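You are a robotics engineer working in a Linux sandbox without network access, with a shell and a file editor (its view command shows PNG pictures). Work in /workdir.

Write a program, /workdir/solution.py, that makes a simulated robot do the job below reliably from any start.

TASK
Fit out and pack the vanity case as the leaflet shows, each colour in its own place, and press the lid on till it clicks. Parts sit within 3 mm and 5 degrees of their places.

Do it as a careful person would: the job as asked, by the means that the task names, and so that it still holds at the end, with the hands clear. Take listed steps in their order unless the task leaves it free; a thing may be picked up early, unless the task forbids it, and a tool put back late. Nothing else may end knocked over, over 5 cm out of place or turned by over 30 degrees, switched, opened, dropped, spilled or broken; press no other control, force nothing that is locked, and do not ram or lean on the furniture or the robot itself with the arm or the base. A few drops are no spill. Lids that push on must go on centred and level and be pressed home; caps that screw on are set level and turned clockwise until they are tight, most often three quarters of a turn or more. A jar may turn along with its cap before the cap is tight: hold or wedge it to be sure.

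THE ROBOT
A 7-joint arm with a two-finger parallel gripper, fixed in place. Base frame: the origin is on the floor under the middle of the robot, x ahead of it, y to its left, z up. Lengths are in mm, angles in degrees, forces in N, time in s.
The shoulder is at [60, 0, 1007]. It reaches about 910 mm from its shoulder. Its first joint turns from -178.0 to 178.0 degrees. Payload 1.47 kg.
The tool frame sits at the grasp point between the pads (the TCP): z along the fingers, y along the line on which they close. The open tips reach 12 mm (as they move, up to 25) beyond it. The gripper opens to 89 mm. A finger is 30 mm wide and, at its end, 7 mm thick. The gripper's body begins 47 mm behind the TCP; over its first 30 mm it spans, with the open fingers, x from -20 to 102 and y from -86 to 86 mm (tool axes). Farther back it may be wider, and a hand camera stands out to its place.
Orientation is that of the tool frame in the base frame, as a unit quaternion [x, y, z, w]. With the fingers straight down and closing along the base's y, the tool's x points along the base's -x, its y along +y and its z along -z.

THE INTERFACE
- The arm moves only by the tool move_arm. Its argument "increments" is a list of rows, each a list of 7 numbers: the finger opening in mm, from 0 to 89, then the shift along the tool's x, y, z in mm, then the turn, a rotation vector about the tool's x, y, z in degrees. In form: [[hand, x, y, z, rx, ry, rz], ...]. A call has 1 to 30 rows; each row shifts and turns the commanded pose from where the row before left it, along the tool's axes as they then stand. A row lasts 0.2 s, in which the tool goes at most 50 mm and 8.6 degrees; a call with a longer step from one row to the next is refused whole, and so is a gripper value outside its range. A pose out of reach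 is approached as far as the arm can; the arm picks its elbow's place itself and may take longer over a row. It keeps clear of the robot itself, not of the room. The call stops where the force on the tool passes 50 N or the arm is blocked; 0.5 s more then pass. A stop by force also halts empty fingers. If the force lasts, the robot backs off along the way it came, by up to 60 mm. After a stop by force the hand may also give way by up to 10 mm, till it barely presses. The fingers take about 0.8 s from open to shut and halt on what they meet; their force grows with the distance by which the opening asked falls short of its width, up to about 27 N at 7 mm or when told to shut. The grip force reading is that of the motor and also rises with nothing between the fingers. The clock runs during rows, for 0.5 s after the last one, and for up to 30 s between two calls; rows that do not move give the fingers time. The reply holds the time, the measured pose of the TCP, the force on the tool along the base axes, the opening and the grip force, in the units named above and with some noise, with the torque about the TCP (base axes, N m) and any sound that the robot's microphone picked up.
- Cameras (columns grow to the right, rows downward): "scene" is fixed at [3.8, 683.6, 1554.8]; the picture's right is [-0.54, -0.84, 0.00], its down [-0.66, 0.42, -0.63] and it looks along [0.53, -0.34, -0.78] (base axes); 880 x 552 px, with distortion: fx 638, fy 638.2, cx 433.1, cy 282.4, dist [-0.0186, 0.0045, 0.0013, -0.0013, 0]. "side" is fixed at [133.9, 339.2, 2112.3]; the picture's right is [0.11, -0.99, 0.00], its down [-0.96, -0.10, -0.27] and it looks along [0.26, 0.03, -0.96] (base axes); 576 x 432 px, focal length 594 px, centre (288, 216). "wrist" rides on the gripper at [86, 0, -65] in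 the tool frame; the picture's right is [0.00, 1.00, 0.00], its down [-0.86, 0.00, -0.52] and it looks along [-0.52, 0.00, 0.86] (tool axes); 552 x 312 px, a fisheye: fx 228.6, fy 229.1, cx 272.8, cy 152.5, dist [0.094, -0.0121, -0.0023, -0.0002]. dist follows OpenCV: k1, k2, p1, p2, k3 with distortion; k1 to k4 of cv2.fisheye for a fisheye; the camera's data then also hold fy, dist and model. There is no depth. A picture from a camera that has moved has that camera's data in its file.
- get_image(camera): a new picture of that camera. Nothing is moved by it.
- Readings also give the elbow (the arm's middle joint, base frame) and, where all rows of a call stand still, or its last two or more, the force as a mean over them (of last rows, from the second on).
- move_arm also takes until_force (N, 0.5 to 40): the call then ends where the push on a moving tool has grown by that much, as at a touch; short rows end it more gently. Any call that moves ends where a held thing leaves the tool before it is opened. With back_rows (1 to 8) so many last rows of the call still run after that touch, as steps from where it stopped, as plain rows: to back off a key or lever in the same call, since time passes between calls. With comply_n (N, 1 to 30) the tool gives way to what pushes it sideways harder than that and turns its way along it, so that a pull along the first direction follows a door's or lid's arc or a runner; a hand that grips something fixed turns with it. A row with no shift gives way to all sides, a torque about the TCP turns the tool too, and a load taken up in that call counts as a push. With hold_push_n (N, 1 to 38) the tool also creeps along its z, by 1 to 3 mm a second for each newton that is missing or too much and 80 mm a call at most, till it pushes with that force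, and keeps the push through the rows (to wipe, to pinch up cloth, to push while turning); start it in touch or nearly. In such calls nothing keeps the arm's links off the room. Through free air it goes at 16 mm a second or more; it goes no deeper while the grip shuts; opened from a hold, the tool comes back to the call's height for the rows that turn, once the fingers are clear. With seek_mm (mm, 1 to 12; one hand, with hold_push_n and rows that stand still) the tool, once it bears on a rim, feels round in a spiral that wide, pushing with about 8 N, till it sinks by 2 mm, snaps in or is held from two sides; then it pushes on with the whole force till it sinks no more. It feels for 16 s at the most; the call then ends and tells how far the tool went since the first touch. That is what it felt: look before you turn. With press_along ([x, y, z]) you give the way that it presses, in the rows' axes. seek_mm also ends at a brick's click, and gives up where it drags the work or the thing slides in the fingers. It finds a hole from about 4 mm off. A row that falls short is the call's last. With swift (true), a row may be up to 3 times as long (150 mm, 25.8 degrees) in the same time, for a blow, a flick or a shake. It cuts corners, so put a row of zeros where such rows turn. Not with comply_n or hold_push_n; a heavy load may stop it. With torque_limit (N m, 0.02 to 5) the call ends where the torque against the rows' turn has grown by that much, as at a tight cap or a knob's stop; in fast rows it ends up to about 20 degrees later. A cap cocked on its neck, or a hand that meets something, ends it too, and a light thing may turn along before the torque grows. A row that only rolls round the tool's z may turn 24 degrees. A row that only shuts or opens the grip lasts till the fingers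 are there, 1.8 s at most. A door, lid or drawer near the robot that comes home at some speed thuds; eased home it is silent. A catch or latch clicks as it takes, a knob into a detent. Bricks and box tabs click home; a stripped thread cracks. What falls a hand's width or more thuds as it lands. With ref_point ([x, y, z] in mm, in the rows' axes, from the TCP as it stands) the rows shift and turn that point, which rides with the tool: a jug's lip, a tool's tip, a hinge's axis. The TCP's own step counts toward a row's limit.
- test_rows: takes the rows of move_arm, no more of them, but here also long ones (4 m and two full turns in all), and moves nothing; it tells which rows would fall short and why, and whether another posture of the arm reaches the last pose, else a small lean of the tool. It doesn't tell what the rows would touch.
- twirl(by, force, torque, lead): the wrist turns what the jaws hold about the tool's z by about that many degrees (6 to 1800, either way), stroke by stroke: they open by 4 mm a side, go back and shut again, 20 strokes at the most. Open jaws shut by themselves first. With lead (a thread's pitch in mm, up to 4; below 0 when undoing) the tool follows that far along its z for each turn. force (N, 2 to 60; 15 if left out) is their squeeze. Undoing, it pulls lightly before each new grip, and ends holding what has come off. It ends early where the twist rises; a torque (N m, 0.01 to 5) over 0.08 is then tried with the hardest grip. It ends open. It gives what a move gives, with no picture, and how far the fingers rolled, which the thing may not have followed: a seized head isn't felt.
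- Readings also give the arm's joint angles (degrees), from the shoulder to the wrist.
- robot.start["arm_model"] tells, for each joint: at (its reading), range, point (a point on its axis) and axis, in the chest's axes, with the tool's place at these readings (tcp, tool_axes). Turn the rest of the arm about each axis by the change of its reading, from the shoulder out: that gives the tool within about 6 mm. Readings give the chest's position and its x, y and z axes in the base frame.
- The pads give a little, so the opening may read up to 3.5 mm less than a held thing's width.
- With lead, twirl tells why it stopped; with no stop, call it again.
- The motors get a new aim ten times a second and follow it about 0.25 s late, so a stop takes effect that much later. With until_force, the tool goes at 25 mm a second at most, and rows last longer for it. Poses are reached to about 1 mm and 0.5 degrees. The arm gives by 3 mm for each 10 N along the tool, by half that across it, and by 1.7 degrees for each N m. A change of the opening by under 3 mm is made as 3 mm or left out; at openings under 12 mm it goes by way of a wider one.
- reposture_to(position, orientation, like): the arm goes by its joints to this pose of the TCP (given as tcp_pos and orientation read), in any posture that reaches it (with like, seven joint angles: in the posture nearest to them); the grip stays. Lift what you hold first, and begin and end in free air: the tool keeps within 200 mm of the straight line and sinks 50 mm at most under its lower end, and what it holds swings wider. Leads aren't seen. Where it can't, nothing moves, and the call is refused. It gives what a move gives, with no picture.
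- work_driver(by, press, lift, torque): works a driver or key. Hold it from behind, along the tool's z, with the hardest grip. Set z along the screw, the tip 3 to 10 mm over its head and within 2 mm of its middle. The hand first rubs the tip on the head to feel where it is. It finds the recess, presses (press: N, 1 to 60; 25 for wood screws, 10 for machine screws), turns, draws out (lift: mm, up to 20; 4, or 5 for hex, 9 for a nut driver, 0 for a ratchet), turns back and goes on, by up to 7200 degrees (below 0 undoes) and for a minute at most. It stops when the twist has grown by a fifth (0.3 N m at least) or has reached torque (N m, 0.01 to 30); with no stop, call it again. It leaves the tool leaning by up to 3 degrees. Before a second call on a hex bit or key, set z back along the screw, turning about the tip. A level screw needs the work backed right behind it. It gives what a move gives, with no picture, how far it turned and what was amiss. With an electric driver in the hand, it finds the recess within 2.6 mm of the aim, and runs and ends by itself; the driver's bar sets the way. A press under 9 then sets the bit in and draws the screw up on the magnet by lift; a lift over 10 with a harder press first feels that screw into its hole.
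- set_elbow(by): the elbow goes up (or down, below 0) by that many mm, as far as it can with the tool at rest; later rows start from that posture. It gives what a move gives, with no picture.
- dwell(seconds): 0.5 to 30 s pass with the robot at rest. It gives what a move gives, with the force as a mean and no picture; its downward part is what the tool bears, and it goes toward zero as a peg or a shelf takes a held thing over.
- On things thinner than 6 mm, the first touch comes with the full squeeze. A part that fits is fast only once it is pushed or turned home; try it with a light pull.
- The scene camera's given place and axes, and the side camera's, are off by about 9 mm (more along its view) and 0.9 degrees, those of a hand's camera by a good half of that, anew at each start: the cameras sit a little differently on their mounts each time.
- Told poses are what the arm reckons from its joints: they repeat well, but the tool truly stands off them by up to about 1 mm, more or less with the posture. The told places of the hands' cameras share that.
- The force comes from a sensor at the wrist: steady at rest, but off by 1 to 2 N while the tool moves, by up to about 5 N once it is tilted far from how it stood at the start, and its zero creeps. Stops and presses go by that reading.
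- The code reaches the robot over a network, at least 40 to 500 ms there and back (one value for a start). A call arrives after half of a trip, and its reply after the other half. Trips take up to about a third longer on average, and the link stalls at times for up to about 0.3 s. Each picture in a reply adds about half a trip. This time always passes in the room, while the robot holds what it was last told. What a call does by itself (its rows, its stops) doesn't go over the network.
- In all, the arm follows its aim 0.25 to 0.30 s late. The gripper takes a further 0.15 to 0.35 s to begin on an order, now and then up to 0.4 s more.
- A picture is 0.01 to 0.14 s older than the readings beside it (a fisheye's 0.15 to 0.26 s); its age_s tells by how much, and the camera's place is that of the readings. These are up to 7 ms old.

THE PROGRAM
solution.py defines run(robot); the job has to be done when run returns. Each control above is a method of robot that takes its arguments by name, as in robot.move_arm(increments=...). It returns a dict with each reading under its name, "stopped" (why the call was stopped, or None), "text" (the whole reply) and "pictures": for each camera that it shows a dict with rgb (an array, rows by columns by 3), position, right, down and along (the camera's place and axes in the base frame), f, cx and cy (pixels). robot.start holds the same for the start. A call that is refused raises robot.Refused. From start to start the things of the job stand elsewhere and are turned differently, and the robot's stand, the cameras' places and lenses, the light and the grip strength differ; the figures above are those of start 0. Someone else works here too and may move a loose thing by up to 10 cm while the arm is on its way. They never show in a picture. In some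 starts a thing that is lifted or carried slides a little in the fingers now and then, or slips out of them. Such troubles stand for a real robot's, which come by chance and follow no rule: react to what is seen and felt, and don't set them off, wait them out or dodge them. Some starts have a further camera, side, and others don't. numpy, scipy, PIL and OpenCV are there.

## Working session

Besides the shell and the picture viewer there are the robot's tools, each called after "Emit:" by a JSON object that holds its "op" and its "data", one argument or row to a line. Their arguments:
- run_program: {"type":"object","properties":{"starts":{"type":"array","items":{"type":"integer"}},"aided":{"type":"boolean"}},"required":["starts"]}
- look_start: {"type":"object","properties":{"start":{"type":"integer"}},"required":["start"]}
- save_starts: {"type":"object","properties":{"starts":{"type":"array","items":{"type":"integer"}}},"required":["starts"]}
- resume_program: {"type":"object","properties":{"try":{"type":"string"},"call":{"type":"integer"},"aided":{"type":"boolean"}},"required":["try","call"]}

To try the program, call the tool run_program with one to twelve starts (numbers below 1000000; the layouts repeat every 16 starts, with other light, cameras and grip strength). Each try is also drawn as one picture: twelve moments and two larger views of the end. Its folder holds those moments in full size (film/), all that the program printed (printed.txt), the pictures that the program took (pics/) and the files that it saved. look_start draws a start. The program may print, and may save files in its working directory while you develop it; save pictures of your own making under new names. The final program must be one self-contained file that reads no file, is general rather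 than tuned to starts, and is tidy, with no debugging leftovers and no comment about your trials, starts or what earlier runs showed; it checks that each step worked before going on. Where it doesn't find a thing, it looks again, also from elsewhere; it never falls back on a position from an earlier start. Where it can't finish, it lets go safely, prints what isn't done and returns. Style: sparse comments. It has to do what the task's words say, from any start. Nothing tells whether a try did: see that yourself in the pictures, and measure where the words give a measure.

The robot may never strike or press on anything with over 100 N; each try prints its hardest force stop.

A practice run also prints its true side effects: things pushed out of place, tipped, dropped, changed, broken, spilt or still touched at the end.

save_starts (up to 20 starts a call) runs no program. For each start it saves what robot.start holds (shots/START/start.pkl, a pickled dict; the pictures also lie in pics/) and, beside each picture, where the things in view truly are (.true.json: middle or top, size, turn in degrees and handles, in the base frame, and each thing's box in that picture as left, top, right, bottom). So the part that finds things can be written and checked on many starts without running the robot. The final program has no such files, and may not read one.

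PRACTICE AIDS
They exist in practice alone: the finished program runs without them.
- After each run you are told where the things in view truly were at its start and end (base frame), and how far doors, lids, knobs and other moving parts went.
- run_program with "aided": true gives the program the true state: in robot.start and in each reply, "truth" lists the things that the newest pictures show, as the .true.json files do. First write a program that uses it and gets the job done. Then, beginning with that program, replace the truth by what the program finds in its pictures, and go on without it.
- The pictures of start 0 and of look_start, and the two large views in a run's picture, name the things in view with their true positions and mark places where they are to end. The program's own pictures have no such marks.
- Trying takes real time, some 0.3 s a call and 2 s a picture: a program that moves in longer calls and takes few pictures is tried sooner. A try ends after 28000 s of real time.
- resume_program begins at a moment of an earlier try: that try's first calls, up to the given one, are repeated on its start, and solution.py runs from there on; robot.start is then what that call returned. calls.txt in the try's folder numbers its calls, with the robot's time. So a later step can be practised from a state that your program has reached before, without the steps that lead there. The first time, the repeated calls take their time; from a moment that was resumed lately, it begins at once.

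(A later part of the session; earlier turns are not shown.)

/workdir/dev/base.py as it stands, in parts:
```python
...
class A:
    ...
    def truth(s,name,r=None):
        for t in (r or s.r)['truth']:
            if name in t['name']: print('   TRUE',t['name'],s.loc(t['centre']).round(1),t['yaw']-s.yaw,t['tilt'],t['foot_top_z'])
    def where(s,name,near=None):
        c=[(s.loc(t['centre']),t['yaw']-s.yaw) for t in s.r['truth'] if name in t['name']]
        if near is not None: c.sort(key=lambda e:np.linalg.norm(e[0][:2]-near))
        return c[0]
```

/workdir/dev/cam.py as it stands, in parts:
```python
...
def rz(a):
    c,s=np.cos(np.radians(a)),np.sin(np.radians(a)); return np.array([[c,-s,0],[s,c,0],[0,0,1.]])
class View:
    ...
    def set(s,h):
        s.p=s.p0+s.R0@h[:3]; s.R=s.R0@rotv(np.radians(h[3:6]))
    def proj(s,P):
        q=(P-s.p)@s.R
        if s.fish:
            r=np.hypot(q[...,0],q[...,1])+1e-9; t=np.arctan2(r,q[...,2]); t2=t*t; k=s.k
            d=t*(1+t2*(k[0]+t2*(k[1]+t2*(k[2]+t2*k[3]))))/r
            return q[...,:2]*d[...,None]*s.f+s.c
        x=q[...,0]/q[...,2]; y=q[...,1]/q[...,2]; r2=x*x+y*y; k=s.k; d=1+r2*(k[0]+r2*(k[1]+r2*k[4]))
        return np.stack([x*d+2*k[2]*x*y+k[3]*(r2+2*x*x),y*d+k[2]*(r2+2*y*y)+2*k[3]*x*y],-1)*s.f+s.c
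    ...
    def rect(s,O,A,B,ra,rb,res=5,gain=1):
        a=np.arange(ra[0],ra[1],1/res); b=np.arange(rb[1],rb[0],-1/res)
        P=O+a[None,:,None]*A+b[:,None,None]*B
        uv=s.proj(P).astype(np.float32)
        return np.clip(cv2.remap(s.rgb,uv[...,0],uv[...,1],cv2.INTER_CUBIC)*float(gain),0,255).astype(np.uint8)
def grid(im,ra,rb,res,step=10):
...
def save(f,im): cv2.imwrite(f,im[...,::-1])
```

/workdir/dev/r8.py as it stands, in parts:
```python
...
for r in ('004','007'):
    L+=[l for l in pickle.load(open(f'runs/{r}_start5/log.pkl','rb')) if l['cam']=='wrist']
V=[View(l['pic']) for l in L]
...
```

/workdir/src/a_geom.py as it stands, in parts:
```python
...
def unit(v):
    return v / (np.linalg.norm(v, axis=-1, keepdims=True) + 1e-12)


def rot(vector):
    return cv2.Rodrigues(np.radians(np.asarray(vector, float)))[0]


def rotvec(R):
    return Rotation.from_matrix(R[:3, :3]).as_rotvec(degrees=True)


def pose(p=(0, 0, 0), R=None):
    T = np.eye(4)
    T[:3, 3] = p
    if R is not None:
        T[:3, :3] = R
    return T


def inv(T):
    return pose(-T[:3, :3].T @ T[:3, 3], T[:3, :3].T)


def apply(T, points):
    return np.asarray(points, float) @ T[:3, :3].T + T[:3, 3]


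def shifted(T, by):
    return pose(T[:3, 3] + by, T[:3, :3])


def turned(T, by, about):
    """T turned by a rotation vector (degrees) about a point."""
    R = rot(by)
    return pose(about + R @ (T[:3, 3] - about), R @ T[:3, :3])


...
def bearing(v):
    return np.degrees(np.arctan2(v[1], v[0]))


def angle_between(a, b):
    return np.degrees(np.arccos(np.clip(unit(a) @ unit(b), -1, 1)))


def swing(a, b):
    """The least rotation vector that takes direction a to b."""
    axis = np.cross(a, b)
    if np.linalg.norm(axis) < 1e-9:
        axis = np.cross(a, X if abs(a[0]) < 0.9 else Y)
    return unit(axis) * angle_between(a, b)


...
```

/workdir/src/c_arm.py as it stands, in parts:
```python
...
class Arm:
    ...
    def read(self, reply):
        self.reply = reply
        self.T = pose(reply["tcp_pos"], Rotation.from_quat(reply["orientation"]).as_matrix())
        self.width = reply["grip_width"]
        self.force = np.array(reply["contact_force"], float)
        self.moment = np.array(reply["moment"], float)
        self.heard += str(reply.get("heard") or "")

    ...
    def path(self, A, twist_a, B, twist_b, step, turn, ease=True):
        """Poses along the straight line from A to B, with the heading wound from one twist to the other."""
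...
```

View /workdir/v/a.png

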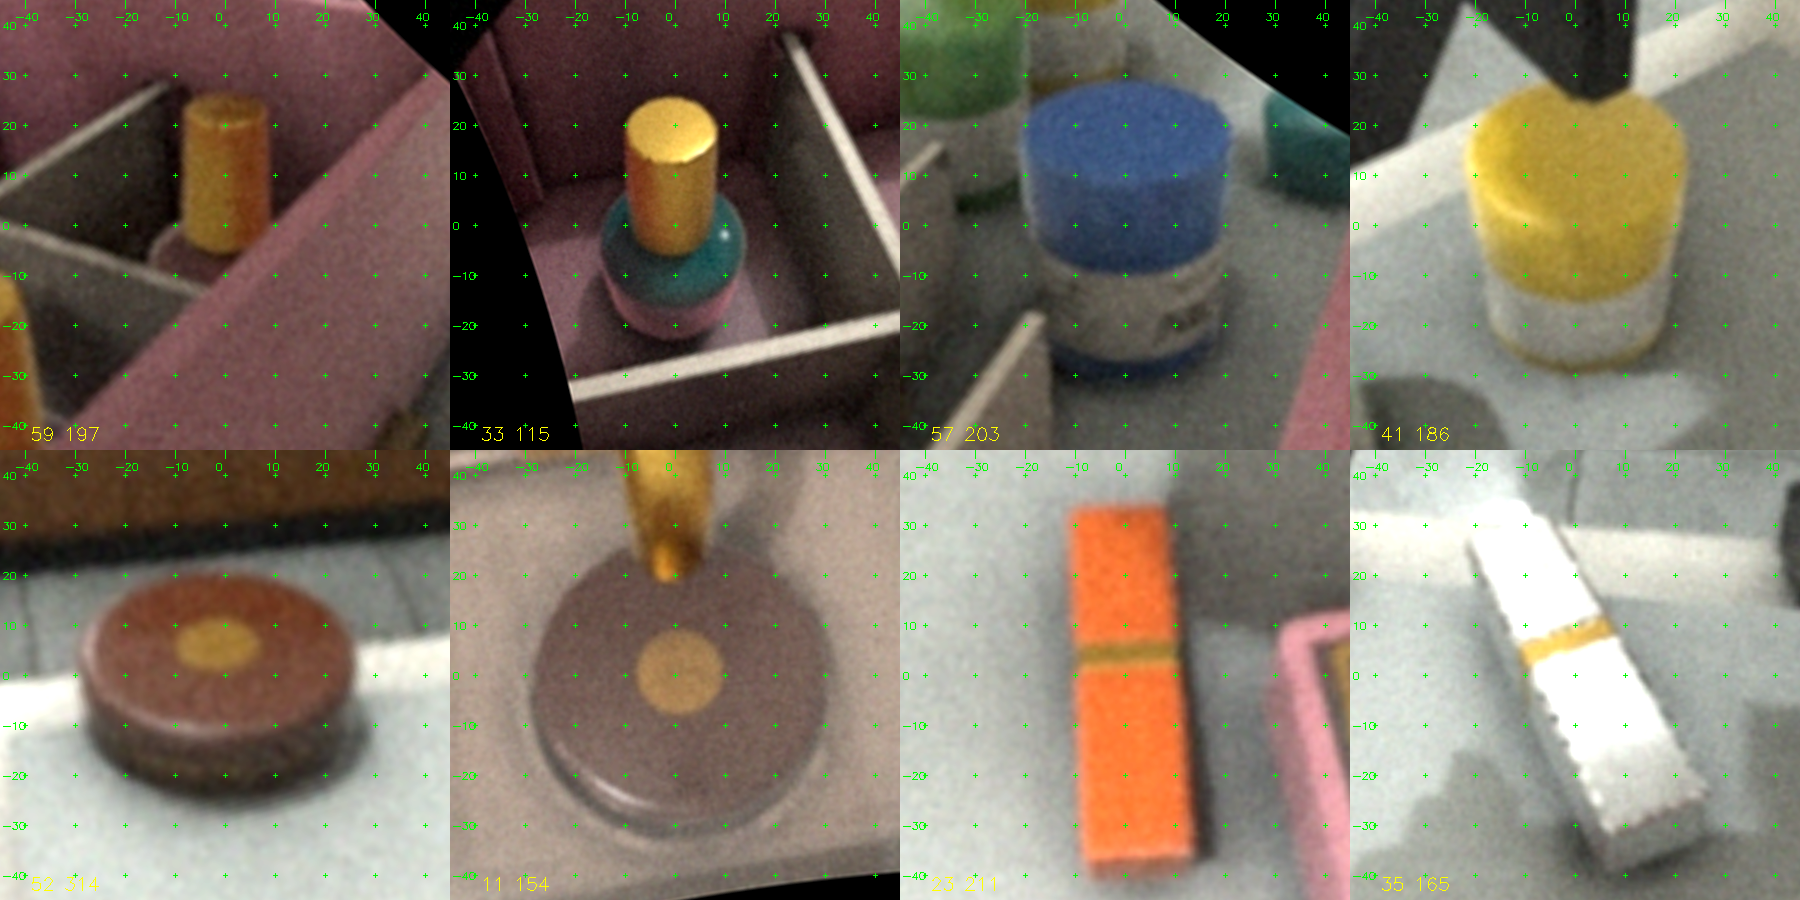

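```bash
cd /workdir; cat >> src/a_geom.py <<'E'


class Solid:
    """Painted boxes and cylinders (about their own z)."""
    FIELDS = ("middle", "axes", "half", "round", "paint", "edges")

    def __init__(self, *columns):
        self.middle, self.axes, self.half, self.round, self.paint, self.edges = map(np.asarray, columns)

    def __add__(self, other):
        return Solid(*(np.concatenate([getattr(self, f), getattr(other, f)]) for f in self.FIELDS))

    def __getitem__(self, which):
        return Solid(*(getattr(self, f)[which] for f in self.FIELDS))

    def __len__(self):
        return len(self.half)

    def at(self, T):
        return Solid(apply(T, self.middle), T[:3, :3] @ self.axes, self.half, self.round, self.paint, self.edges)

    def distances(self, points):
        """Signed distance from each point to each piece."""
        flat = self.axes.transpose(1, 0, 2).reshape(3, -1).astype(np.float32)
        offset = np.einsum("mi,mij->mj", self.middle, self.axes).astype(np.float32)
        q = np.abs((points.astype(np.float32) @ flat).reshape(len(points), -1, 3) - offset)
        q[:, self.round, 0] = np.hypot(q[:, self.round, 0], q[:, self.round, 1])
        q[:, self.round, 1] = -1e3
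        q -= self.half.astype(np.float32)
        inside = np.minimum(np.maximum(np.maximum(q[..., 0], q[..., 1]), q[..., 2]), 0)
        np.maximum(q, 0, out=q)
        return np.sqrt(np.einsum("nmi,nmi->nm", q, q)) + inside

    def near(self, points, margin):
        middle = (points.min(0) + points.max(0)) / 2
        return self[self.distances(middle[None])[0] < np.linalg.norm(points - middle, axis=1).max() + margin]

    def cast(self, eye, rays, shrink=0.0):
        """Depth, piece and surface normal where each ray first hits."""
        o = np.einsum("mi,mij->mj", eye - self.middle, self.axes)
        d = (rays @ self.axes.transpose(1, 0, 2).reshape(3, -1)).reshape(len(rays), -1, 3) + 1e-12
        half = np.maximum(self.half - shrink, 0.01)
        middle, spread = -o / d, np.abs(half / d)
        r = self.round
        a = d[:, r, 0] ** 2 + d[:, r, 1] ** 2
        b = (d[:, r, 0] * o[r, 0] + d[:, r, 1] * o[r, 1]) / a
        square = b * b - (o[r, 0] ** 2 + o[r, 1] ** 2 - half[r, 0] ** 2) / a
        middle[:, r, :2] = -b[..., None]
        spread[:, r, :2] = (np.sign(square) * np.sqrt(np.abs(square)))[..., None]
        enter = middle - spread
        depth = enter.max(2)
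        depth[(depth > (middle + spread).min(2)) | (depth < 0)] = 1e5
        piece, rows = depth.argmin(1), np.arange(len(rays))
        depth, face = depth[rows, piece], enter[rows, piece].argmax(1)
        hit = o[piece] + depth[:, None] * d[rows, piece]
        normal = np.where((r[piece] & (face < 2))[:, None], hit * [1, 1, 0], hit * np.eye(3)[face])
        return depth, piece, np.einsum("nij,nj->ni", self.axes[piece], unit(normal))

    def skin(self, spacing):
        """Points all over the pieces, with their normals, areas and pieces."""
        found = []
        for k, half in enumerate(self.half):
            ticks = [spread(-h, h, spacing) for h in half]
            for axis, sign in itertools.product(range(3), (-1, 1)):
                if axis == 2 or not self.round[k]:
                    P = np.array(list(itertools.product(*(t if i != axis else [sign * half[i]] for i, t in enumerate(ticks)))))
                    area = 4 * half.prod() / half[axis] / len(P)
                    P = P[np.hypot(P[:, 0], P[:, 1]) < half[0]] if self.round[k] else P
                    found.append((k, P, 0 * P + sign * np.eye(3)[axis], area))
            if self.round[k]:
                out = circle(half[0], spacing)
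                P = np.concatenate([out * half[0] + z * Z for z in ticks[2]])
                found.append((k, P, np.tile(out, (len(ticks[2]), 1)), 4 * np.pi * half[0] * half[2] / len(P)))
        return [np.concatenate(column) for column in zip(*(
            (self.middle[k] + P @ self.axes[k].T, N @ self.axes[k].T, np.full(len(P), area), np.full(len(P), k))
            for k, P, N, area in found))]

    def creases(self, spacing, eye=None, every=False):
        """Points on the pieces' edges, with their tangents and the normals on both sides."""
        found = []
        for k, half in enumerate(self.half):
            lines = []
            if self.round[k]:
                out = circle(half[0], spacing)
                lines += [(out * half[0] + s * half[2] * Z, np.cross(Z, out), out, s * Z) for s in (-1, 1)]
                if eye is not None:
                    e = (eye - self.middle[k]) @ self.axes[k]
                    across = np.degrees(np.arccos(min(1.0, half[0] / np.hypot(e[0], e[1]))))
                    for side in (-1, 1):
                        n = rot(Z * (bearing(e) + side * across))[:, 0]
                        lines.append((n * half[0] + spread(-half[2], half[2], spacing)[:, None] * Z, Z, n, n))
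            else:
                for axis, s, t in itertools.product(range(3), (-1, 1), (-1, 1)):
                    along, a, b = np.roll(np.eye(3), -axis, axis=0)
                    lines.append(((s * a + t * b) * half + spread(-half[axis], half[axis], spacing)[:, None] * along,
                                  along, s * a, t * b))
            for P, *vectors in lines:
                if every or self.edges[k] == "all" or (self.edges[k] == "top" and P[:, 2].min() > half[2] - 1e-6) \
                        or (self.edges[k] == "low" and P[:, 2].max() < half[2] - 1e-6):
                    found.append([self.middle[k] + P @ self.axes[k].T] + [(0 * P + v) @ self.axes[k].T for v in vectors])
        return [np.concatenate(column) for column in zip(*found)]


def spread(low, high, spacing):
    count = max(1, int(round((high - low) / spacing)))
    return low + (np.arange(count) + 0.5) * (high - low) / count


def circle(radius, spacing):
    a = spread(0, 2 * np.pi, min(spacing / radius, 0.6))
    return np.column_stack([np.cos(a), np.sin(a), 0 * a])


def box(x, y, z, paint="dark", edges="all"):
    """A number stands for the span from minus to plus that number."""
    spans = np.array([(-s, s) if np.isscalar(s) else sorted(s) for s in (x, y, z)], float)
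    return Solid([spans.mean(1)], [np.eye(3)], [np.diff(spans)[:, 0] / 2], [False], [paint], [edges])


def drum(radius, z, paint="dark", edges="all"):
    piece = box(radius, radius, z, paint, edges)
    piece.round[:] = True
    return piece


def along(piece, a, b):
    """A piece made by piece(length) on the z axis, laid from point a to point b."""
    a, b = np.array(a, float), np.array(b, float)
    return piece(np.linalg.norm(b - a)).at(pose(a, rot(swing(Z, b - a))))


def union(pieces):
    pieces = list(pieces)
    return sum(pieces[1:], pieces[0])


def frame(x, y, wall, z, paint, edges="top"):
    return union(piece for s in (-1, 1) for piece in (
        box(x, (s * y, s * (y - wall)), z, paint, edges), box((s * x, s * (x - wall)), y, z, paint, edges)))
E
cat > dev/r9.py <<'E'
import sys; sys.path.insert(0,'dev')
from cam import *
x=np.array([6.0,3.0,1.2,-.5,-.3,.05])
L=[]
for r in ('004','007'):
    L+=[l for l in pickle.load(open(f'runs/{r}_start5/log.pkl','rb')) if l['cam']=='wrist']
V=[View(l['pic']) for l in L]
for v in V: v.set(x)
def best(name,n,lo,hi,z,ra,rb,res,upto=200):
    c=[]
    for l,v in list(zip(L,V))[:upto]:
        for t in (l['truth'] or []):
            if name in t['name']:
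                P=np.array(t['centre']); d=P-v.p; D=np.linalg.norm(d); el=np.degrees(np.arccos(-d[2]/D)); uv=v.proj(P)
                if lo<=el<=hi and 120<uv[0]<430 and 70<uv[1]<190: c.append((D,len(c),v,P,el,t))
    c.sort(); o=[]
    for D,_,v,P,el,t in c[:n]:
        B=rz(t['yaw']); O=np.array([P[0],P[1],t['foot_top_z'][0]+z])
        im=grid(v.rect(O,B[:,0],B[:,1],ra,rb,res,1.5),ra,rb,res); cv2.putText(im,str((B.T@(v.p-O)).round()),(30,im.shape[0]-10),0,0.6,(255,255,0)); o.append(im)
    return o
a=best('tray',1,0,20,18,(-120,120),(-85,85),3.8,31)+best('tray',1,20,60,18,(-120,120),(-85,85),3.8,31)
b=best('lid',1,0,20,35,(-120,120),(-85,85),3.8,31)+best('lid',1,20,60,35,(-120,120),(-85,85),3.8,31)
print(len(a),len(b))
while len(a)<2: a.append(a[0]*0)
while len(b)<2: b.append(b[0]*0)
save('v/a.png',np.vstack([np.hstack(a),np.hstack(b)]))
E
python3 dev/r9.py
```

```text
2 1
```

View /workdir/v/a.png

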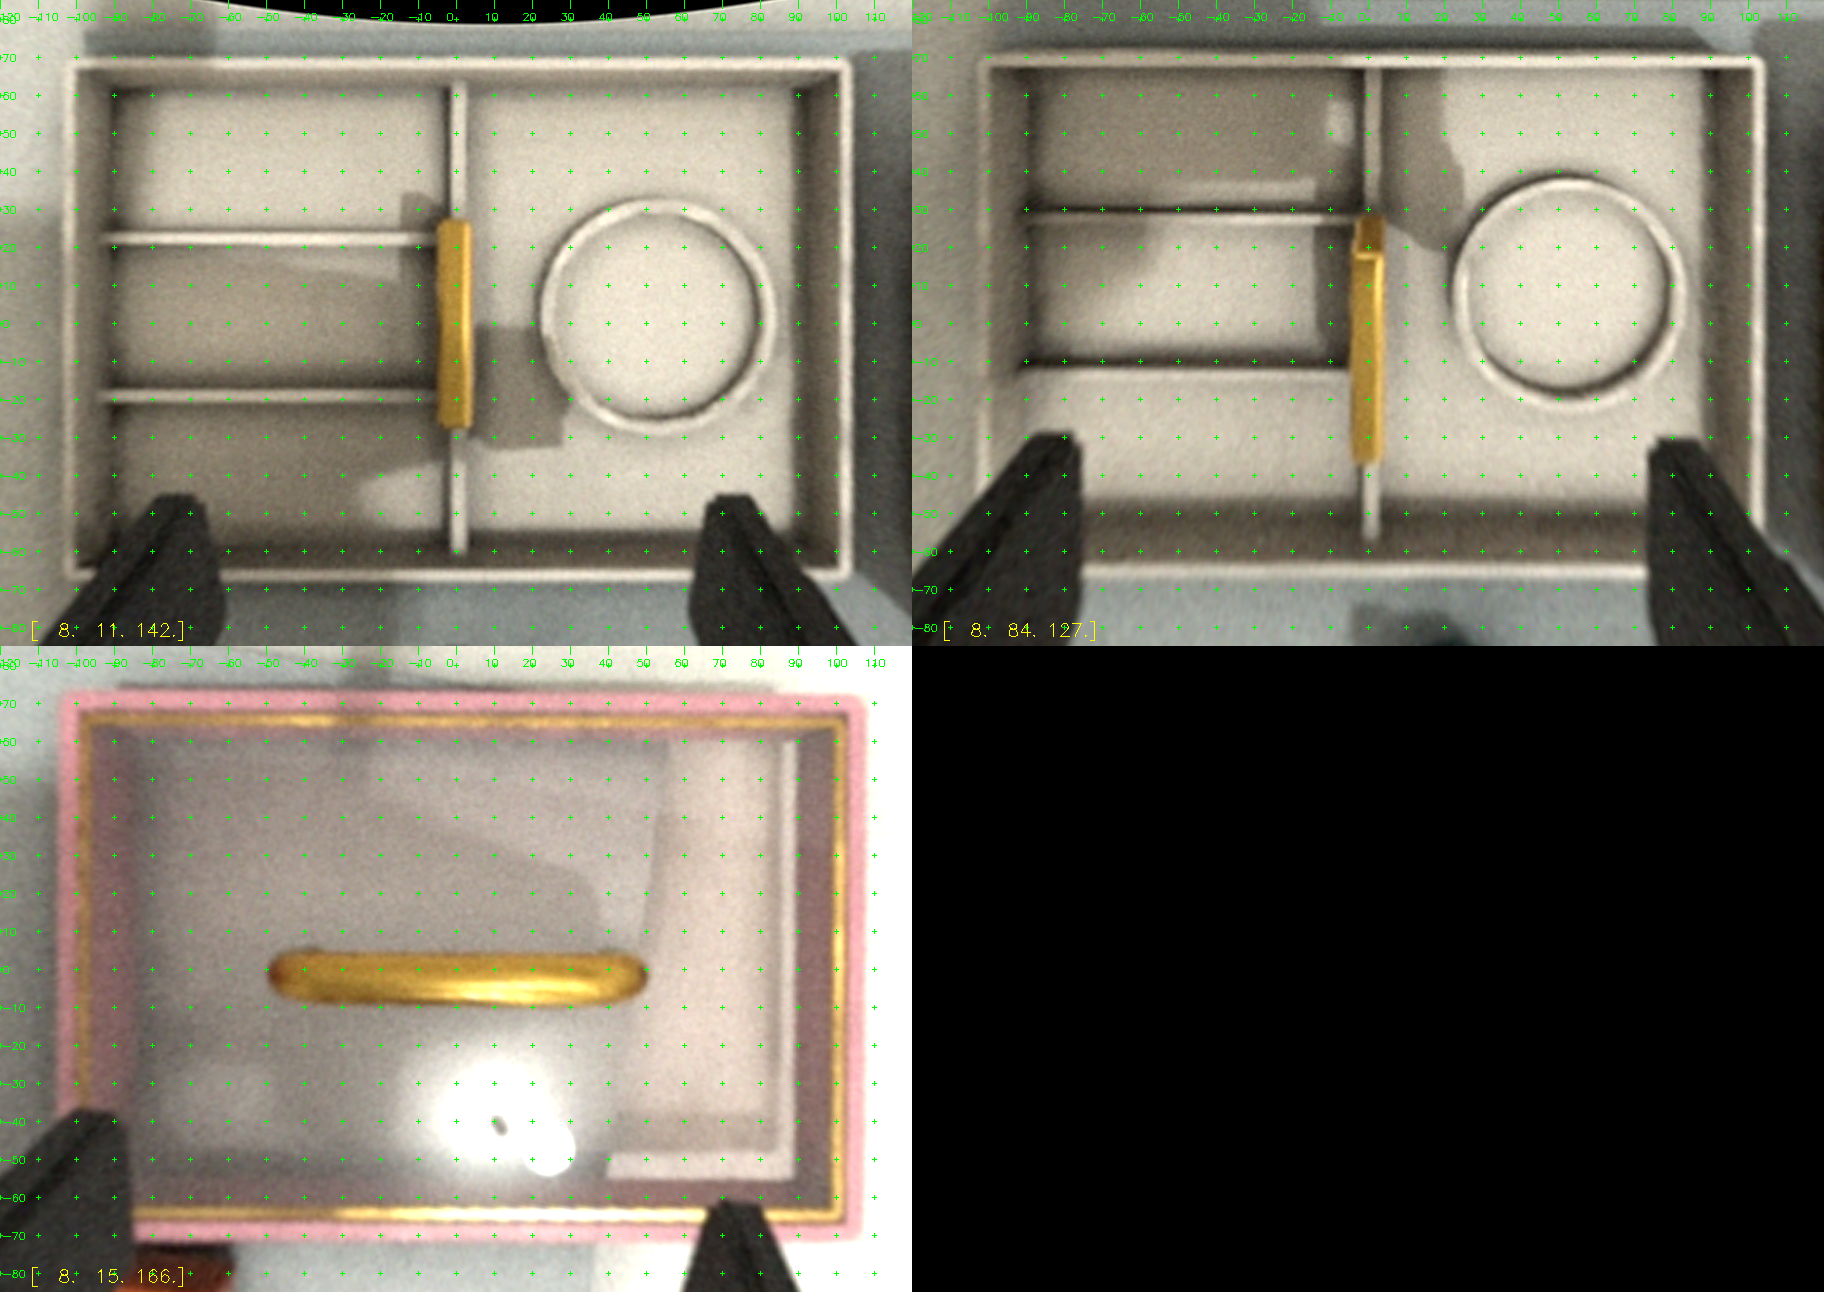

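```bash
cd /workdir; cat > src/b1_models.py <<'E'


# ---------------------------------------------------------------- the things
# Each has its origin in the middle of its underside. The case's x runs along it, its y to the back.

BOARD_HEIGHT = 18.0
PAINTS = {
    "board": (120, 124, 120), "table": (165, 160, 148), "wood": (110, 80, 45), "paper": (170, 165, 155),
    "pink": (165, 90, 98), "cream": (185, 172, 152), "gold": (170, 120, 30), "glass": (135, 118, 108),
    "red": (140, 30, 30), "purple": (80, 35, 115), "teal": (25, 100, 95), "green": (70, 125, 55),
    "blue": (45, 85, 150), "yellow": (180, 150, 40), "label": (185, 180, 168), "black": (32, 32, 30),
    "orange": (195, 75, 25), "silver": (185, 185, 180), "brown": (85, 52, 40), "dark": (25, 25, 22)}


def fingertip(opening):
    return np.sqrt(55 ** 2 - (opening / 2 - 9) ** 2) - 29.9


def hand_solid(opening, whole=True):
    pad, tip = opening / 2, fingertip(opening)
    pieces = []
    for s in (-1, 1):
        pivot = (0, s * (pad + 12.5), tip - 47)
        knuckle = (0, s * (pad + 49 - opening / 8), tip - 68 - opening / 6.5)
        pieces += [box(15, (s * pad, s * (pad + 7)), (tip - 41, tip)),
                   box(8, (s * pad, s * (pad + 13.5)), (tip - 41, tip - 5)),
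                   box(15, (s * (pad + 4), s * (pad + 19)), (tip - 54, tip - 41)),
                   along(lambda n: box(8, 8, (0, n + 4)), pivot, knuckle),
                   along(lambda n: box(15, 6, (0, n)), pivot, (0, s * 20, -73))]
        if whole:
            pieces.append(along(lambda n: box(8, 8, (0, n)), knuckle, (0, s * 40, -88)))
    pieces.append(box(26, 53, (-90, -47)))
    if whole:
        pieces += [box(37, 53, (-160, -90)), drum(50, (-280, -160)), box((-58, -30), 18, (-123, -87)),
                   box((78, 111), 16, (-101, -62)), along(lambda n: box(6, 6, (0, n)), (37, 0, -125), (90, 0, -88))]
    return union(pieces)


def case_solid():
    pieces = [frame(110, 75, 5, (0, 70), "pink"), box(110, 75, (0, 5), "pink", "")]
    for s, t in itertools.product((-1, 1), repeat=2):
        pieces += [box((s * 105, s * 97), (t * 70, t * 62), (5, 62), "pink", ""),
                   box((s * 105, s * 99), (t * 2, t * 5), (5, 44), "pink", "")]
        pieces += [box((t * 35 + r * 2, t * 35 + r * 5), (s * 70, s * 64), (5, 44), "pink", "") for r in (-1, 1)]
    return union(pieces)


def bench_solid():
    """The table, the work board with its stops and holders, and the leaflet, about the case."""
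    leaflet = box((-255, 185), 3, (0, 305), "paper").at(pose((0, 185, -BOARD_HEIGHT), rot(X * -28)))
    return union([box((-900, 490), (-262, 450), (-60, -BOARD_HEIGHT), "table"),
                  box(365, (-230, 110), (-BOARD_HEIGHT, 0), "board"), leaflet,
                  box(50, (-86, -76), (0, 12), "wood"), box(50, (76, 86), (0, 12), "wood"),
                  box((-121, -111), 40, (0, 12), "wood"), box((111, 121), 40, (0, 12), "wood")])


def divider_solid(half, slots):
    ends = [-half, *(s + side * 3 for s in slots for side in (-1, 1)), half]
    return union([box(half, 1.5, (0, 20), "cream")]
                 + [box(span, 1.5, (20, 40), "cream") for span in zip(ends[::2], ends[1::2])])


def bottle_solid(paint):
    return union([drum(16, (0, 19), paint, "low"), drum(13.5, (19, 24), paint, ""), drum(8, (24, 54), "gold")])


def pot_solid(paint):
    return union([drum(19, (0, 5), paint), drum(19, (5, 26), "label"), drum(19, (26, 34), paint, "low"),
                  drum(20, (34, 48), paint)])


def lipstick_solid(paint):
    return union([box((-37, -5), 10, (0, 20), paint), box((-5, -1.5), 10, (0, 20), "gold"), box((-1.5, 37), 10, (0, 20), paint)])


def compact_solid():
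    return union([drum(28, (0, 16.8), "brown"), drum(8.3, (10, 17), "gold", "top")])


def tray_solid():
    ring = [box(1.3, 8.4, (4, 10), "cream", "top").at(pose(55 * X + 31 * out, rot(Z * bearing(out)))) for out in circle(31, 16)]
    return union([frame(104, 69, 2.5, (0, 18), "cream"), box(104, 69, (0, 4), "cream", ""),
                  box(2, 66.5, (4, 11), "cream", "top"), box(4, 25, (4, 34), "gold"), *ring,
                  *(box((-101.5, -2), (s * 20.5, s * 23.5), (4, 10), "cream", "top") for s in (-1, 1))])


def lid_solid():
    tube = [((-33, 0, 64), (33, 0, 64))]
    for s in (-1, 1):
        tube += [((s * 31, 0, 64), (s * 38, 0, 57)), ((s * 38, 0, 58), (s * 38, 0, 30))]
    return union([frame(110, 75, 4, (0, 30), "pink", "all"), frame(106, 71, 3, (26, 30), "gold"),
                  box(103, 68, (26, 30), "glass", ""),
                  *(along(lambda n: drum(6, (0, n), "gold", "" if k else "all"), a, b) for k, (a, b) in enumerate(tube))])


class Thing:
    def __init__(self, name, kind, solid, key, place):
        self.name, self.kind, self.solid, self.key, self.place = name, kind, solid, key, place
        corners = solid.creases(4, every=True)[0]
        self.middle = (corners.min(0) + corners.max(0)) / 2
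        self.size = corners.max(0) - corners.min(0)
        self.round = kind in ("bottle", "pot", "compact")
        self.T = None
        self.done = False

    def centre(self, T=None):
        return apply(self.T if T is None else T, self.middle)

    def tilt(self):
        return angle_between(self.T[:3, 2], Z)


def leaflet_steps():
    """The parts in the leaflet's order, each with its place in the case."""
    yield Thing("long divider", "divider", divider_solid(104.5, (-35, 35)), "cream", pose((0, 0, 5)))
    for side, x in (("left", -35), ("right", 35)):
        yield Thing(f"{side} short divider", "divider", divider_solid(69.5, ()), "cream", pose((x, 0, 5), rot(Z * 90)))
    for paint, x in (("red", -70), ("purple", 0), ("teal", 70)):
        yield Thing(f"{paint} bottle", "bottle", bottle_solid(paint), paint, pose((x, 35, 5)))
    for paint, x in (("green", -70), ("blue", 0), ("yellow", 70)):
        yield Thing(f"{paint} pot", "pot", pot_solid(paint), paint, pose((x, -35, 5)))
    yield Thing("tray", "tray", tray_solid(), "gold", pose((0, 0, 62)))
    for paint, y in (("black", 44.7), ("orange", 0), ("silver", -44.7)):
        yield Thing(f"{paint} lipstick", "lipstick", lipstick_solid(paint), "gold" if paint != "orange" else paint,
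                    pose((-51.5, y, 66)))
    yield Thing("compact", "compact", compact_solid(), "gold", pose((55, 0, 66)))
    yield Thing("lid", "lid", lid_solid(), "gold", pose((0, 0, 70)))
E
cat > src/b2_view.py <<'E'


# ---------------------------------------------------------------- seeing

def tone(rgb):
    """Log brightness and two log colour ratios, so that light and shade only shift the first."""
    r, g, b = np.moveaxis(np.log(np.asarray(rgb, np.float32) + 6), -1, 0)
    return np.stack([0.35 * r + 0.45 * g + 0.2 * b, 1.2 * (r - g), 0.5 * (r + g) - b], -1)


TONES = {paint: tone(rgb) for paint, rgb in PAINTS.items()}


def sample(image, uv, nearest=False):
    flat = uv.reshape(-1, 2).astype(np.float32)
    padded = np.concatenate([flat, np.zeros((-len(flat) % 256, 2), np.float32)]).reshape(-1, 256, 2)
    if not len(flat):
        return np.zeros(uv.shape[:-1] + image.shape[2:], image.dtype)
    values = cv2.remap(image, padded, None, cv2.INTER_NEAREST if nearest else cv2.INTER_LINEAR)
    return values.reshape(-1, *image.shape[2:])[:len(flat)].reshape(uv.shape[:-1] + image.shape[2:])


class View:
    def __init__(self, picture, tool=None, opening=None):
        u, _, vt = np.linalg.svd(np.column_stack([picture["right"], picture["down"], picture["along"]]))
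        self.T = self.told = pose(picture["position"], u @ vt)
        self.focal = np.float32([picture["f"], picture.get("fy", picture["f"])])
        self.centre = np.float32([picture["cx"], picture["cy"]])
        self.fisheye = picture.get("model") == "fisheye"
        self.k = [float(k) for k in picture["dist"]] if self.fisheye else None
        self.rgb = np.asarray(picture["rgb"])[..., :3]
        self.tone = tone(cv2.GaussianBlur(self.rgb.astype(np.float32), (0, 0), 0.7))
        self.tool, self.opening = tool, opening
        self.cast, self.maps = np.zeros(3, np.float32), {}
        self.mount(np.zeros(6))

    def mount(self, error):
        self.T = self.told @ pose(error[:3], rot(error[3:]))
        self.eye = self.T[:3, 3]
        self.maps.pop("open", None)

    def bend(self, t):
        k, s = self.k, t * t
        return 1 + s * (k[0] + s * (k[1] + s * (k[2] + s * k[3])))

    def project(self, points):
        q = (points - self.eye.astype(points.dtype)) @ self.T[:3, :3].astype(points.dtype)
        if self.fisheye:
            r = np.hypot(q[..., 0], q[..., 1]) + 1e-6
            t = np.minimum(np.arctan2(r, q[..., 2]), 1.6)
            scale = t * self.bend(t) / r
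        else:
            scale = 1 / np.maximum(q[..., 2], 1)
        return q[..., :2] * scale[..., None] * self.focal + self.centre

    def rays(self, uv):
        m = (np.asarray(uv, float) - self.centre) / self.focal
        d = np.linalg.norm(m, axis=-1, keepdims=True) + 1e-9
        t = np.arctan(d)
        for _ in range(8 * self.fisheye):
            t = d / self.bend(t)
        return np.concatenate([m * np.sin(t) / d, np.cos(t)], -1) @ self.T[:3, :3].T

    def on_level(self, uv, z):
        rays = self.rays(uv)
        return self.eye + rays * ((z - self.eye[2]) / np.minimum(rays[..., 2], -0.05))[..., None]

    def open(self):
        """1 where the picture shows the room, not the fingers or the lens's border."""
        if "open" not in self.maps:
            mask = np.zeros(self.rgb.shape[:2], np.uint8)
            mask[3:-3, 3:-3] = 1
            if self.fisheye:
                rows, columns = np.indices(mask.shape)
                mask[np.hypot(columns - self.centre[0], rows - self.centre[1]) > 1.13 * self.focal[0]] = 0
            if self.tool is not None:
                hand = hand_solid(self.opening, whole=False).at(self.tool)
                hand.half = hand.half + 1.2
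                for k in range(len(hand)):
                    uv = self.project(hand[[k]].creases(12, every=True)[0])
                    corners = apply(pose(hand.middle[k], hand.axes[k]), hand.half[k] * list(itertools.product((-1, 1), repeat=3)))
                    cv2.fillConvexPoly(mask, cv2.convexHull(np.int32(np.vstack([uv, self.project(corners)]))), 0)
            self.maps["open"] = cv2.erode(mask, np.ones((3, 3), np.uint8))
        return self.maps["open"]


class Edges:
    """The edges of a thing that one view should show, and the contrast expected across each."""

    def __init__(self, view, thing, T, world):
        self.view = view
        solid = thing.solid.at(T)
        distance = np.linalg.norm(thing.centre(T) - view.eye)
        spacing = max(2.5 * distance / view.focal[0], thing.size.max() / 45)
        P, tangent = solid.creases(spacing, view.eye)[:2]
        uv = view.project(P)
        keep = sample(view.open(), uv, nearest=True) > 0
        P, tangent, uv = P[keep], tangent[keep], uv[keep]
        self.points = self.tangents = self.contrast = np.zeros((0, 3))
        if not keep.any():
            return
        scene = solid + self.in_sight(world, thing.centre(T), np.linalg.norm(thing.size) / 2)
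        depth = np.linalg.norm(P - view.eye, axis=1)
        run = view.project(P + tangent) - uv
        keep = (scene.cast(view.eye, unit(P - view.eye), 0.15)[0] > depth - 0.5) \
            & (np.linalg.norm(run, axis=1) * depth > 0.3 * view.focal[0])
        P, tangent, uv, depth, across = P[keep], tangent[keep], uv[keep], depth[keep], unit(run[keep][:, ::-1] * [-1, 1])
        if not keep.any():
            return
        sides = []
        for s in (-1, 1):
            far, piece, normal = scene.cast(view.eye, view.rays(uv + s * 0.9 * across))
            look = np.array([TONES[p] for p in scene.paint[piece]])
            look[:, 0] += 0.6 * (normal[:, 2] - 1) - 0.25 * (far > depth + 4)
            look[far > 1e4] = TONES["board"]
            sides.append((look, piece < len(solid), far < depth - 8))
        contrast = sides[1][0] - sides[0][0]
        keep = (np.linalg.norm(contrast, axis=1) > 0.12) & (sides[0][1] | sides[1][1]) & ~sides[0][2] & ~sides[1][2]
        self.points, self.tangents, self.contrast = apply(inv(T), P[keep]), tangent[keep] @ T[:3, :3], contrast[keep]

    def in_sight(self, world, centre, radius):
        ray = unit(centre - self.view.eye)
        line = self.view.eye + np.arange(20, np.linalg.norm(centre - self.view.eye) + 150, 15)[:, None] * ray
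        return world[world.distances(line).min(0) < radius + 10]

    def match(self, T, reach):
        """Finds each edge in the picture, about reach pixels from where T puts it."""
        P = apply(T, self.points)
        uv = self.view.project(P)
        run = unit(self.view.project(P + self.tangents @ T[:3, :3].T) - uv)
        self.across = run[:, ::-1] * [-1, 1]
        ticks = np.arange(-int(4 * reach) - 5, int(4 * reach) + 6) / 2
        line = uv[:, None] + ticks[:, None] * self.across[:, None]
        profile = sum(sample(self.view.tone, line + s * run[:, None]) for s in (-1, 0, 1)) / 3
        step, ticks = profile[:, 4:] - profile[:, :-4], ticks[2:-2]
        colour = np.linalg.norm(self.contrast[:, 1:], axis=1, keepdims=True)
        trust = colour ** 2 / (colour ** 2 + 0.06)
        light = np.where(np.abs(self.contrast[:, :1]) > 0.2, step[..., 0] * np.sign(self.contrast[:, :1]), np.abs(step[..., 0]))
        response = trust * np.einsum("nsk,nk->ns", step[..., 1:], unit(self.contrast[:, 1:])) + (1 - 0.75 * trust) * light
        response *= sample(self.view.open(), line[:, 2:-2], nearest=True)
        a, b, c = response[:, :-2], response[:, 1:-1], response[:, 2:]
        strength = np.where((b > a) & (b >= c) & (b > 0), b * b / (b * b + 0.006), 0)
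        offset = ticks[1:-1] + 0.25 * np.clip((a - c) / np.minimum(a - 2 * b + c, -1e-6), -1, 1)
        best = np.arange(len(P)), (strength * np.abs(b) ** 0.5 * np.exp(-0.5 * (offset / reach) ** 2)).argmax(1)
        self.found, self.strength = uv + offset[best][:, None] * self.across, strength[best]
        self.support = (strength * np.exp(-0.5 * (offset / 0.8) ** 2)).max(1)

    def linearise(self, T, scale):
        """Weighted misfits in pixels, their gradients by the points' places, and those places."""
        P = apply(T, self.points)
        misfit = ((self.view.project(P + 0.1 * np.eye(4, 3)[:, None]) - self.found) * self.across).sum(2)
        weight = np.sqrt(self.strength) / (1 + (misfit[3] / scale) ** 2)
        return misfit[3] * weight, (misfit[:3] - misfit[3]).T / 0.1 * weight[:, None], P


FREE = (50, 50, 50, 30, 30, 30)
LEVEL = (50, 50, 0.4, 0.1, 0.1, 30)
PIXEL_NOISE = 1.5


class Fit:
    """A thing's pose from its edges. give holds how far it may shift (mm) and turn (degrees) along axes."""

    def __init__(self, thing, T, views, world, give=FREE, axes=np.eye(3), about=None, reaches=(4, 2.5, 1.5, 1, 1)):
        self.T, self.quality, self.count, start = T, 0.0, 0, T
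        hinge = apply(inv(T), thing.centre(T) if about is None else about)
        stiffness = np.kron(np.eye(2), axes.T) / np.array(give)[:, None]
        listed = None
        for reach in reaches:
            if listed is None or mismatch(thing, self.T, listed, whole=True) > 1.2:
                listed = self.T
                self.edges = [e for e in (Edges(view, thing, self.T, world) for view in views) if len(e.points) > 3]
            if not self.edges:
                return
            for edges in self.edges:
                edges.match(self.T, reach)
            for _ in range(3):
                pivot = apply(self.T, hinge)
                drift = np.concatenate([pivot - apply(start, hinge), rotvec(self.T @ inv(start))])
                rows, misfits = [stiffness], [stiffness @ drift]
                for edges in self.edges:
                    misfit, gradient, P = edges.linearise(self.T, reach)
                    rows.append(np.hstack([gradient, np.radians(np.cross(P - pivot, gradient))]) / PIXEL_NOISE)
                    misfits.append(misfit / PIXEL_NOISE)
                J = np.vstack(rows)
                step = -np.linalg.solve(J.T @ J, J.T @ np.concatenate(misfits))
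                self.T = shifted(turned(self.T, step[3:], pivot), step[:3])
        for edges in self.edges:
            edges.match(self.T, 1)
        support = np.concatenate([edges.support for edges in self.edges])
        self.count = len(support)
        self.quality = support.sum() / (self.count + 5)
        self.doubt = np.sqrt(np.diag(np.linalg.inv(J.T @ J)))


def mismatch(thing, A, B, whole=False):
    """The farthest that a point of the thing lies apart in two poses, leaving out a round thing's spin."""
    turn = angle_between(A[:3, 2], B[:3, 2]) if thing.round and not whole else np.linalg.norm(rotvec(A @ inv(B)))
    return np.linalg.norm(thing.centre(A) - thing.centre(B)) + np.radians(turn) * thing.size.max() / 2


def calibrate(case, views, world, error, reaches):
    """Finds the hand camera's mounting error together with the case's pose."""
    stiffness = np.diag(1 / np.array([8, 8, 8, 0.8, 0.8, 0.8, 100, 100, 100, 30]))
    for reach in reaches:
        for view in views:
            view.mount(error)
        found = [e for e in (Edges(view, case, case.T, world) for view in views) if len(e.points) > 3]
        for edges in found:
            edges.match(case.T, reach)
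        for _ in range(4):
            rows, misfits = [stiffness], [stiffness @ np.append(error, np.zeros(4))]
            for edges in found:
                view = edges.view
                view.mount(error)
                misfit, gradient, P = edges.linearise(case.T, reach)
                rows.append(np.hstack([-gradient @ view.told[:3, :3], -np.radians(np.cross(P - view.eye, gradient)) @ view.T[:3, :3],
                                       gradient, np.radians(np.cross(P - case.T[:3, 3], gradient))[:, 2:]]) / PIXEL_NOISE)
                misfits.append(misfit / PIXEL_NOISE)
            J = np.vstack(rows)
            step = -np.linalg.solve(J.T @ J, J.T @ np.concatenate(misfits))
            error = error + step[:6]
            case.T = shifted(turned(case.T, step[9] * Z, case.T[:3, 3]), step[6:9])
    for view in views:
        view.mount(error)
    return error, np.concatenate([edges.support for edges in found] + [[0]]).mean()
E
cat > dev/lib.py <<'E'
import pickle, glob, time, sys
src=''.join(open(f).read() for f in sorted(glob.glob('/workdir/src/*.py')))
open('/workdir/dev/sol.py','w').write(src)
sys.path.insert(0,'/workdir/dev')
from sol import *
np.set_printoptions(suppress=True,linewidth=200,precision=2)
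def load(d):
    log=pickle.load(open(glob.glob(f'/workdir/runs/{d}/log.pkl')[0],'rb'))
    V=[]
    for l in log:
        if l.get('cam')=='wrist':
            if 'T' not in l: l['T']=pose(l['r']['tcp_pos'],Rotation.from_quat(l['r']['orientation']).as_matrix()); l['width']=l['r']['grip_width']
            v=View(l['pic'],l['T'],l['width']); v.tag=l.get('tag'); v.truth=l['truth']; V.append(v)
    return log,V
def tile(ims,cols):
    ims=list(ims); h=max(i.shape[0] for i in ims); w=max(i.shape[1] for i in ims)
    ims=[np.pad(i,((0,h-i.shape[0]),(0,w-i.shape[1]),(0,0))) for i in ims]
    while len(ims)%cols: ims.append(ims[0]*0)
    return np.vstack([np.hstack(ims[i:i+cols]) for i in range(0,len(ims),cols)])
def save(im,f='/workdir/v/a.png'): cv2.imwrite(f,im[...,::-1])
def draw(e,T,size=300,gain=1.5,text=''):
    v=e.view; uv=v.project(apply(T,e.points)); c=(uv.min(0)+uv.max(0))/2; r=max((uv.max(0)-uv.min(0)).max()/2+8,20); k=size/2/r
    M=np.array([[k,0,size/2-k*c[0]],[0,k,size/2-k*c[1]]])
    im=np.clip(cv2.warpAffine(v.rgb*(0.6+0.4*v.open()[...,None]).astype(np.float32),M,(size,size),flags=cv2.INTER_CUBIC)*gain,0,255).astype(np.uint8)
    for p,s in zip(uv,e.support):
        q=M@[*p,1]; cv2.circle(im,(int(q[0]*16),int(q[1]*16)),20,(0,255,0) if s>.5 else (255,0,255),-1,cv2.LINE_AA,4)
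    cv2.putText(im,text,(3,14),0,0.45,(255,255,0))
    return im
def truth_of(th,truth):
    w=th.name.split()
    key={'bottle':w[0]+' mini','pot':w[0]+' travel','lipstick':w[0]+' square','tray':'tray','compact':'compact','lid':'case lid','divider':' '.join(w[-2:]),'case':'xx'}[th.kind]
    c=[t for t in truth if key in t['name']]
    if 'short' in key and len(c)==2: c.sort(key=lambda t:t['centre'][0]-t['centre'][1]); c=[c[w[0]=='right']]
    return c[0] if c else None
def true_pose(th,t):
    R=rot(Z*t['yaw'])
    return pose(np.array(t['centre'])-R@th.middle,R)
def new_case(T):
    c=Thing('case','case',case_solid(),'pink',np.eye(4)); c.T=T; return c
E
cat > dev/t1.py <<'E'
from lib import *
for d in sorted(glob.glob('/workdir/runs/009*')):
    log,V=load(d.split('/')[-1]); C=log[0]['C']; case=new_case(shifted(C,[4,-3,3])); t=time.time()
    W=bench_solid().at(C)
    e,q=calibrate(case,V[:10],W,np.zeros(6),(10,8,6,4,2.5,1.5,1,1))
    print(d[-2:],e,round(q,2),(inv(C)@case.T)[:3,3],rotvec(inv(C)@case.T)[2].round(2),round(time.time()-t,1))
    f=Fit(case,case.T,V[:10],W,reaches=(1,))
save(tile([draw(e,f.T,450) for e in f.edges[:8]],4))
E
python3 dev/t1.py
```

```text
16 [ 2.1  -3.23 -2.1  -0.14 -0.33  0.44] 0.64 [-0.39 -0.87 -0.62] 0.01 2.6
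17 [-1.67  1.12 -4.13 -0.4  -0.41  0.  ] 0.59 [-0.6   0.31  0.91] -0.08 1.5
19 [ 0.15 -0.28  0.59  0.22  0.08 -0.52] 0.71 [-0.44 -0.43  1.39] 0.01 2.1
20 [ 2.88 -0.03  2.51  0.36  0.2   0.1 ] 0.74 [1.57 0.74 0.54] -0.01 1.6
21 [ 1.35  5.22 -8.2  -0.01 -0.3  -0.21] 0.62 [ 0.48 -0.94 -0.33] -0.04 1.5
22 [-1.61  3.6  -0.4   0.23 -0.64 -0.06] 0.74 [0.24 1.51 1.47] -0.07 1.5
23 [ 1.97  3.47 -5.89  0.11  0.01  0.25] 0.75 [ 0.07 -1.57  1.4 ] -0.05 1.6
24 [-4.61  0.37 -4.86  0.49  0.   -0.69] 0.73 [0.31 0.45 0.13] 0.01 1.9
```

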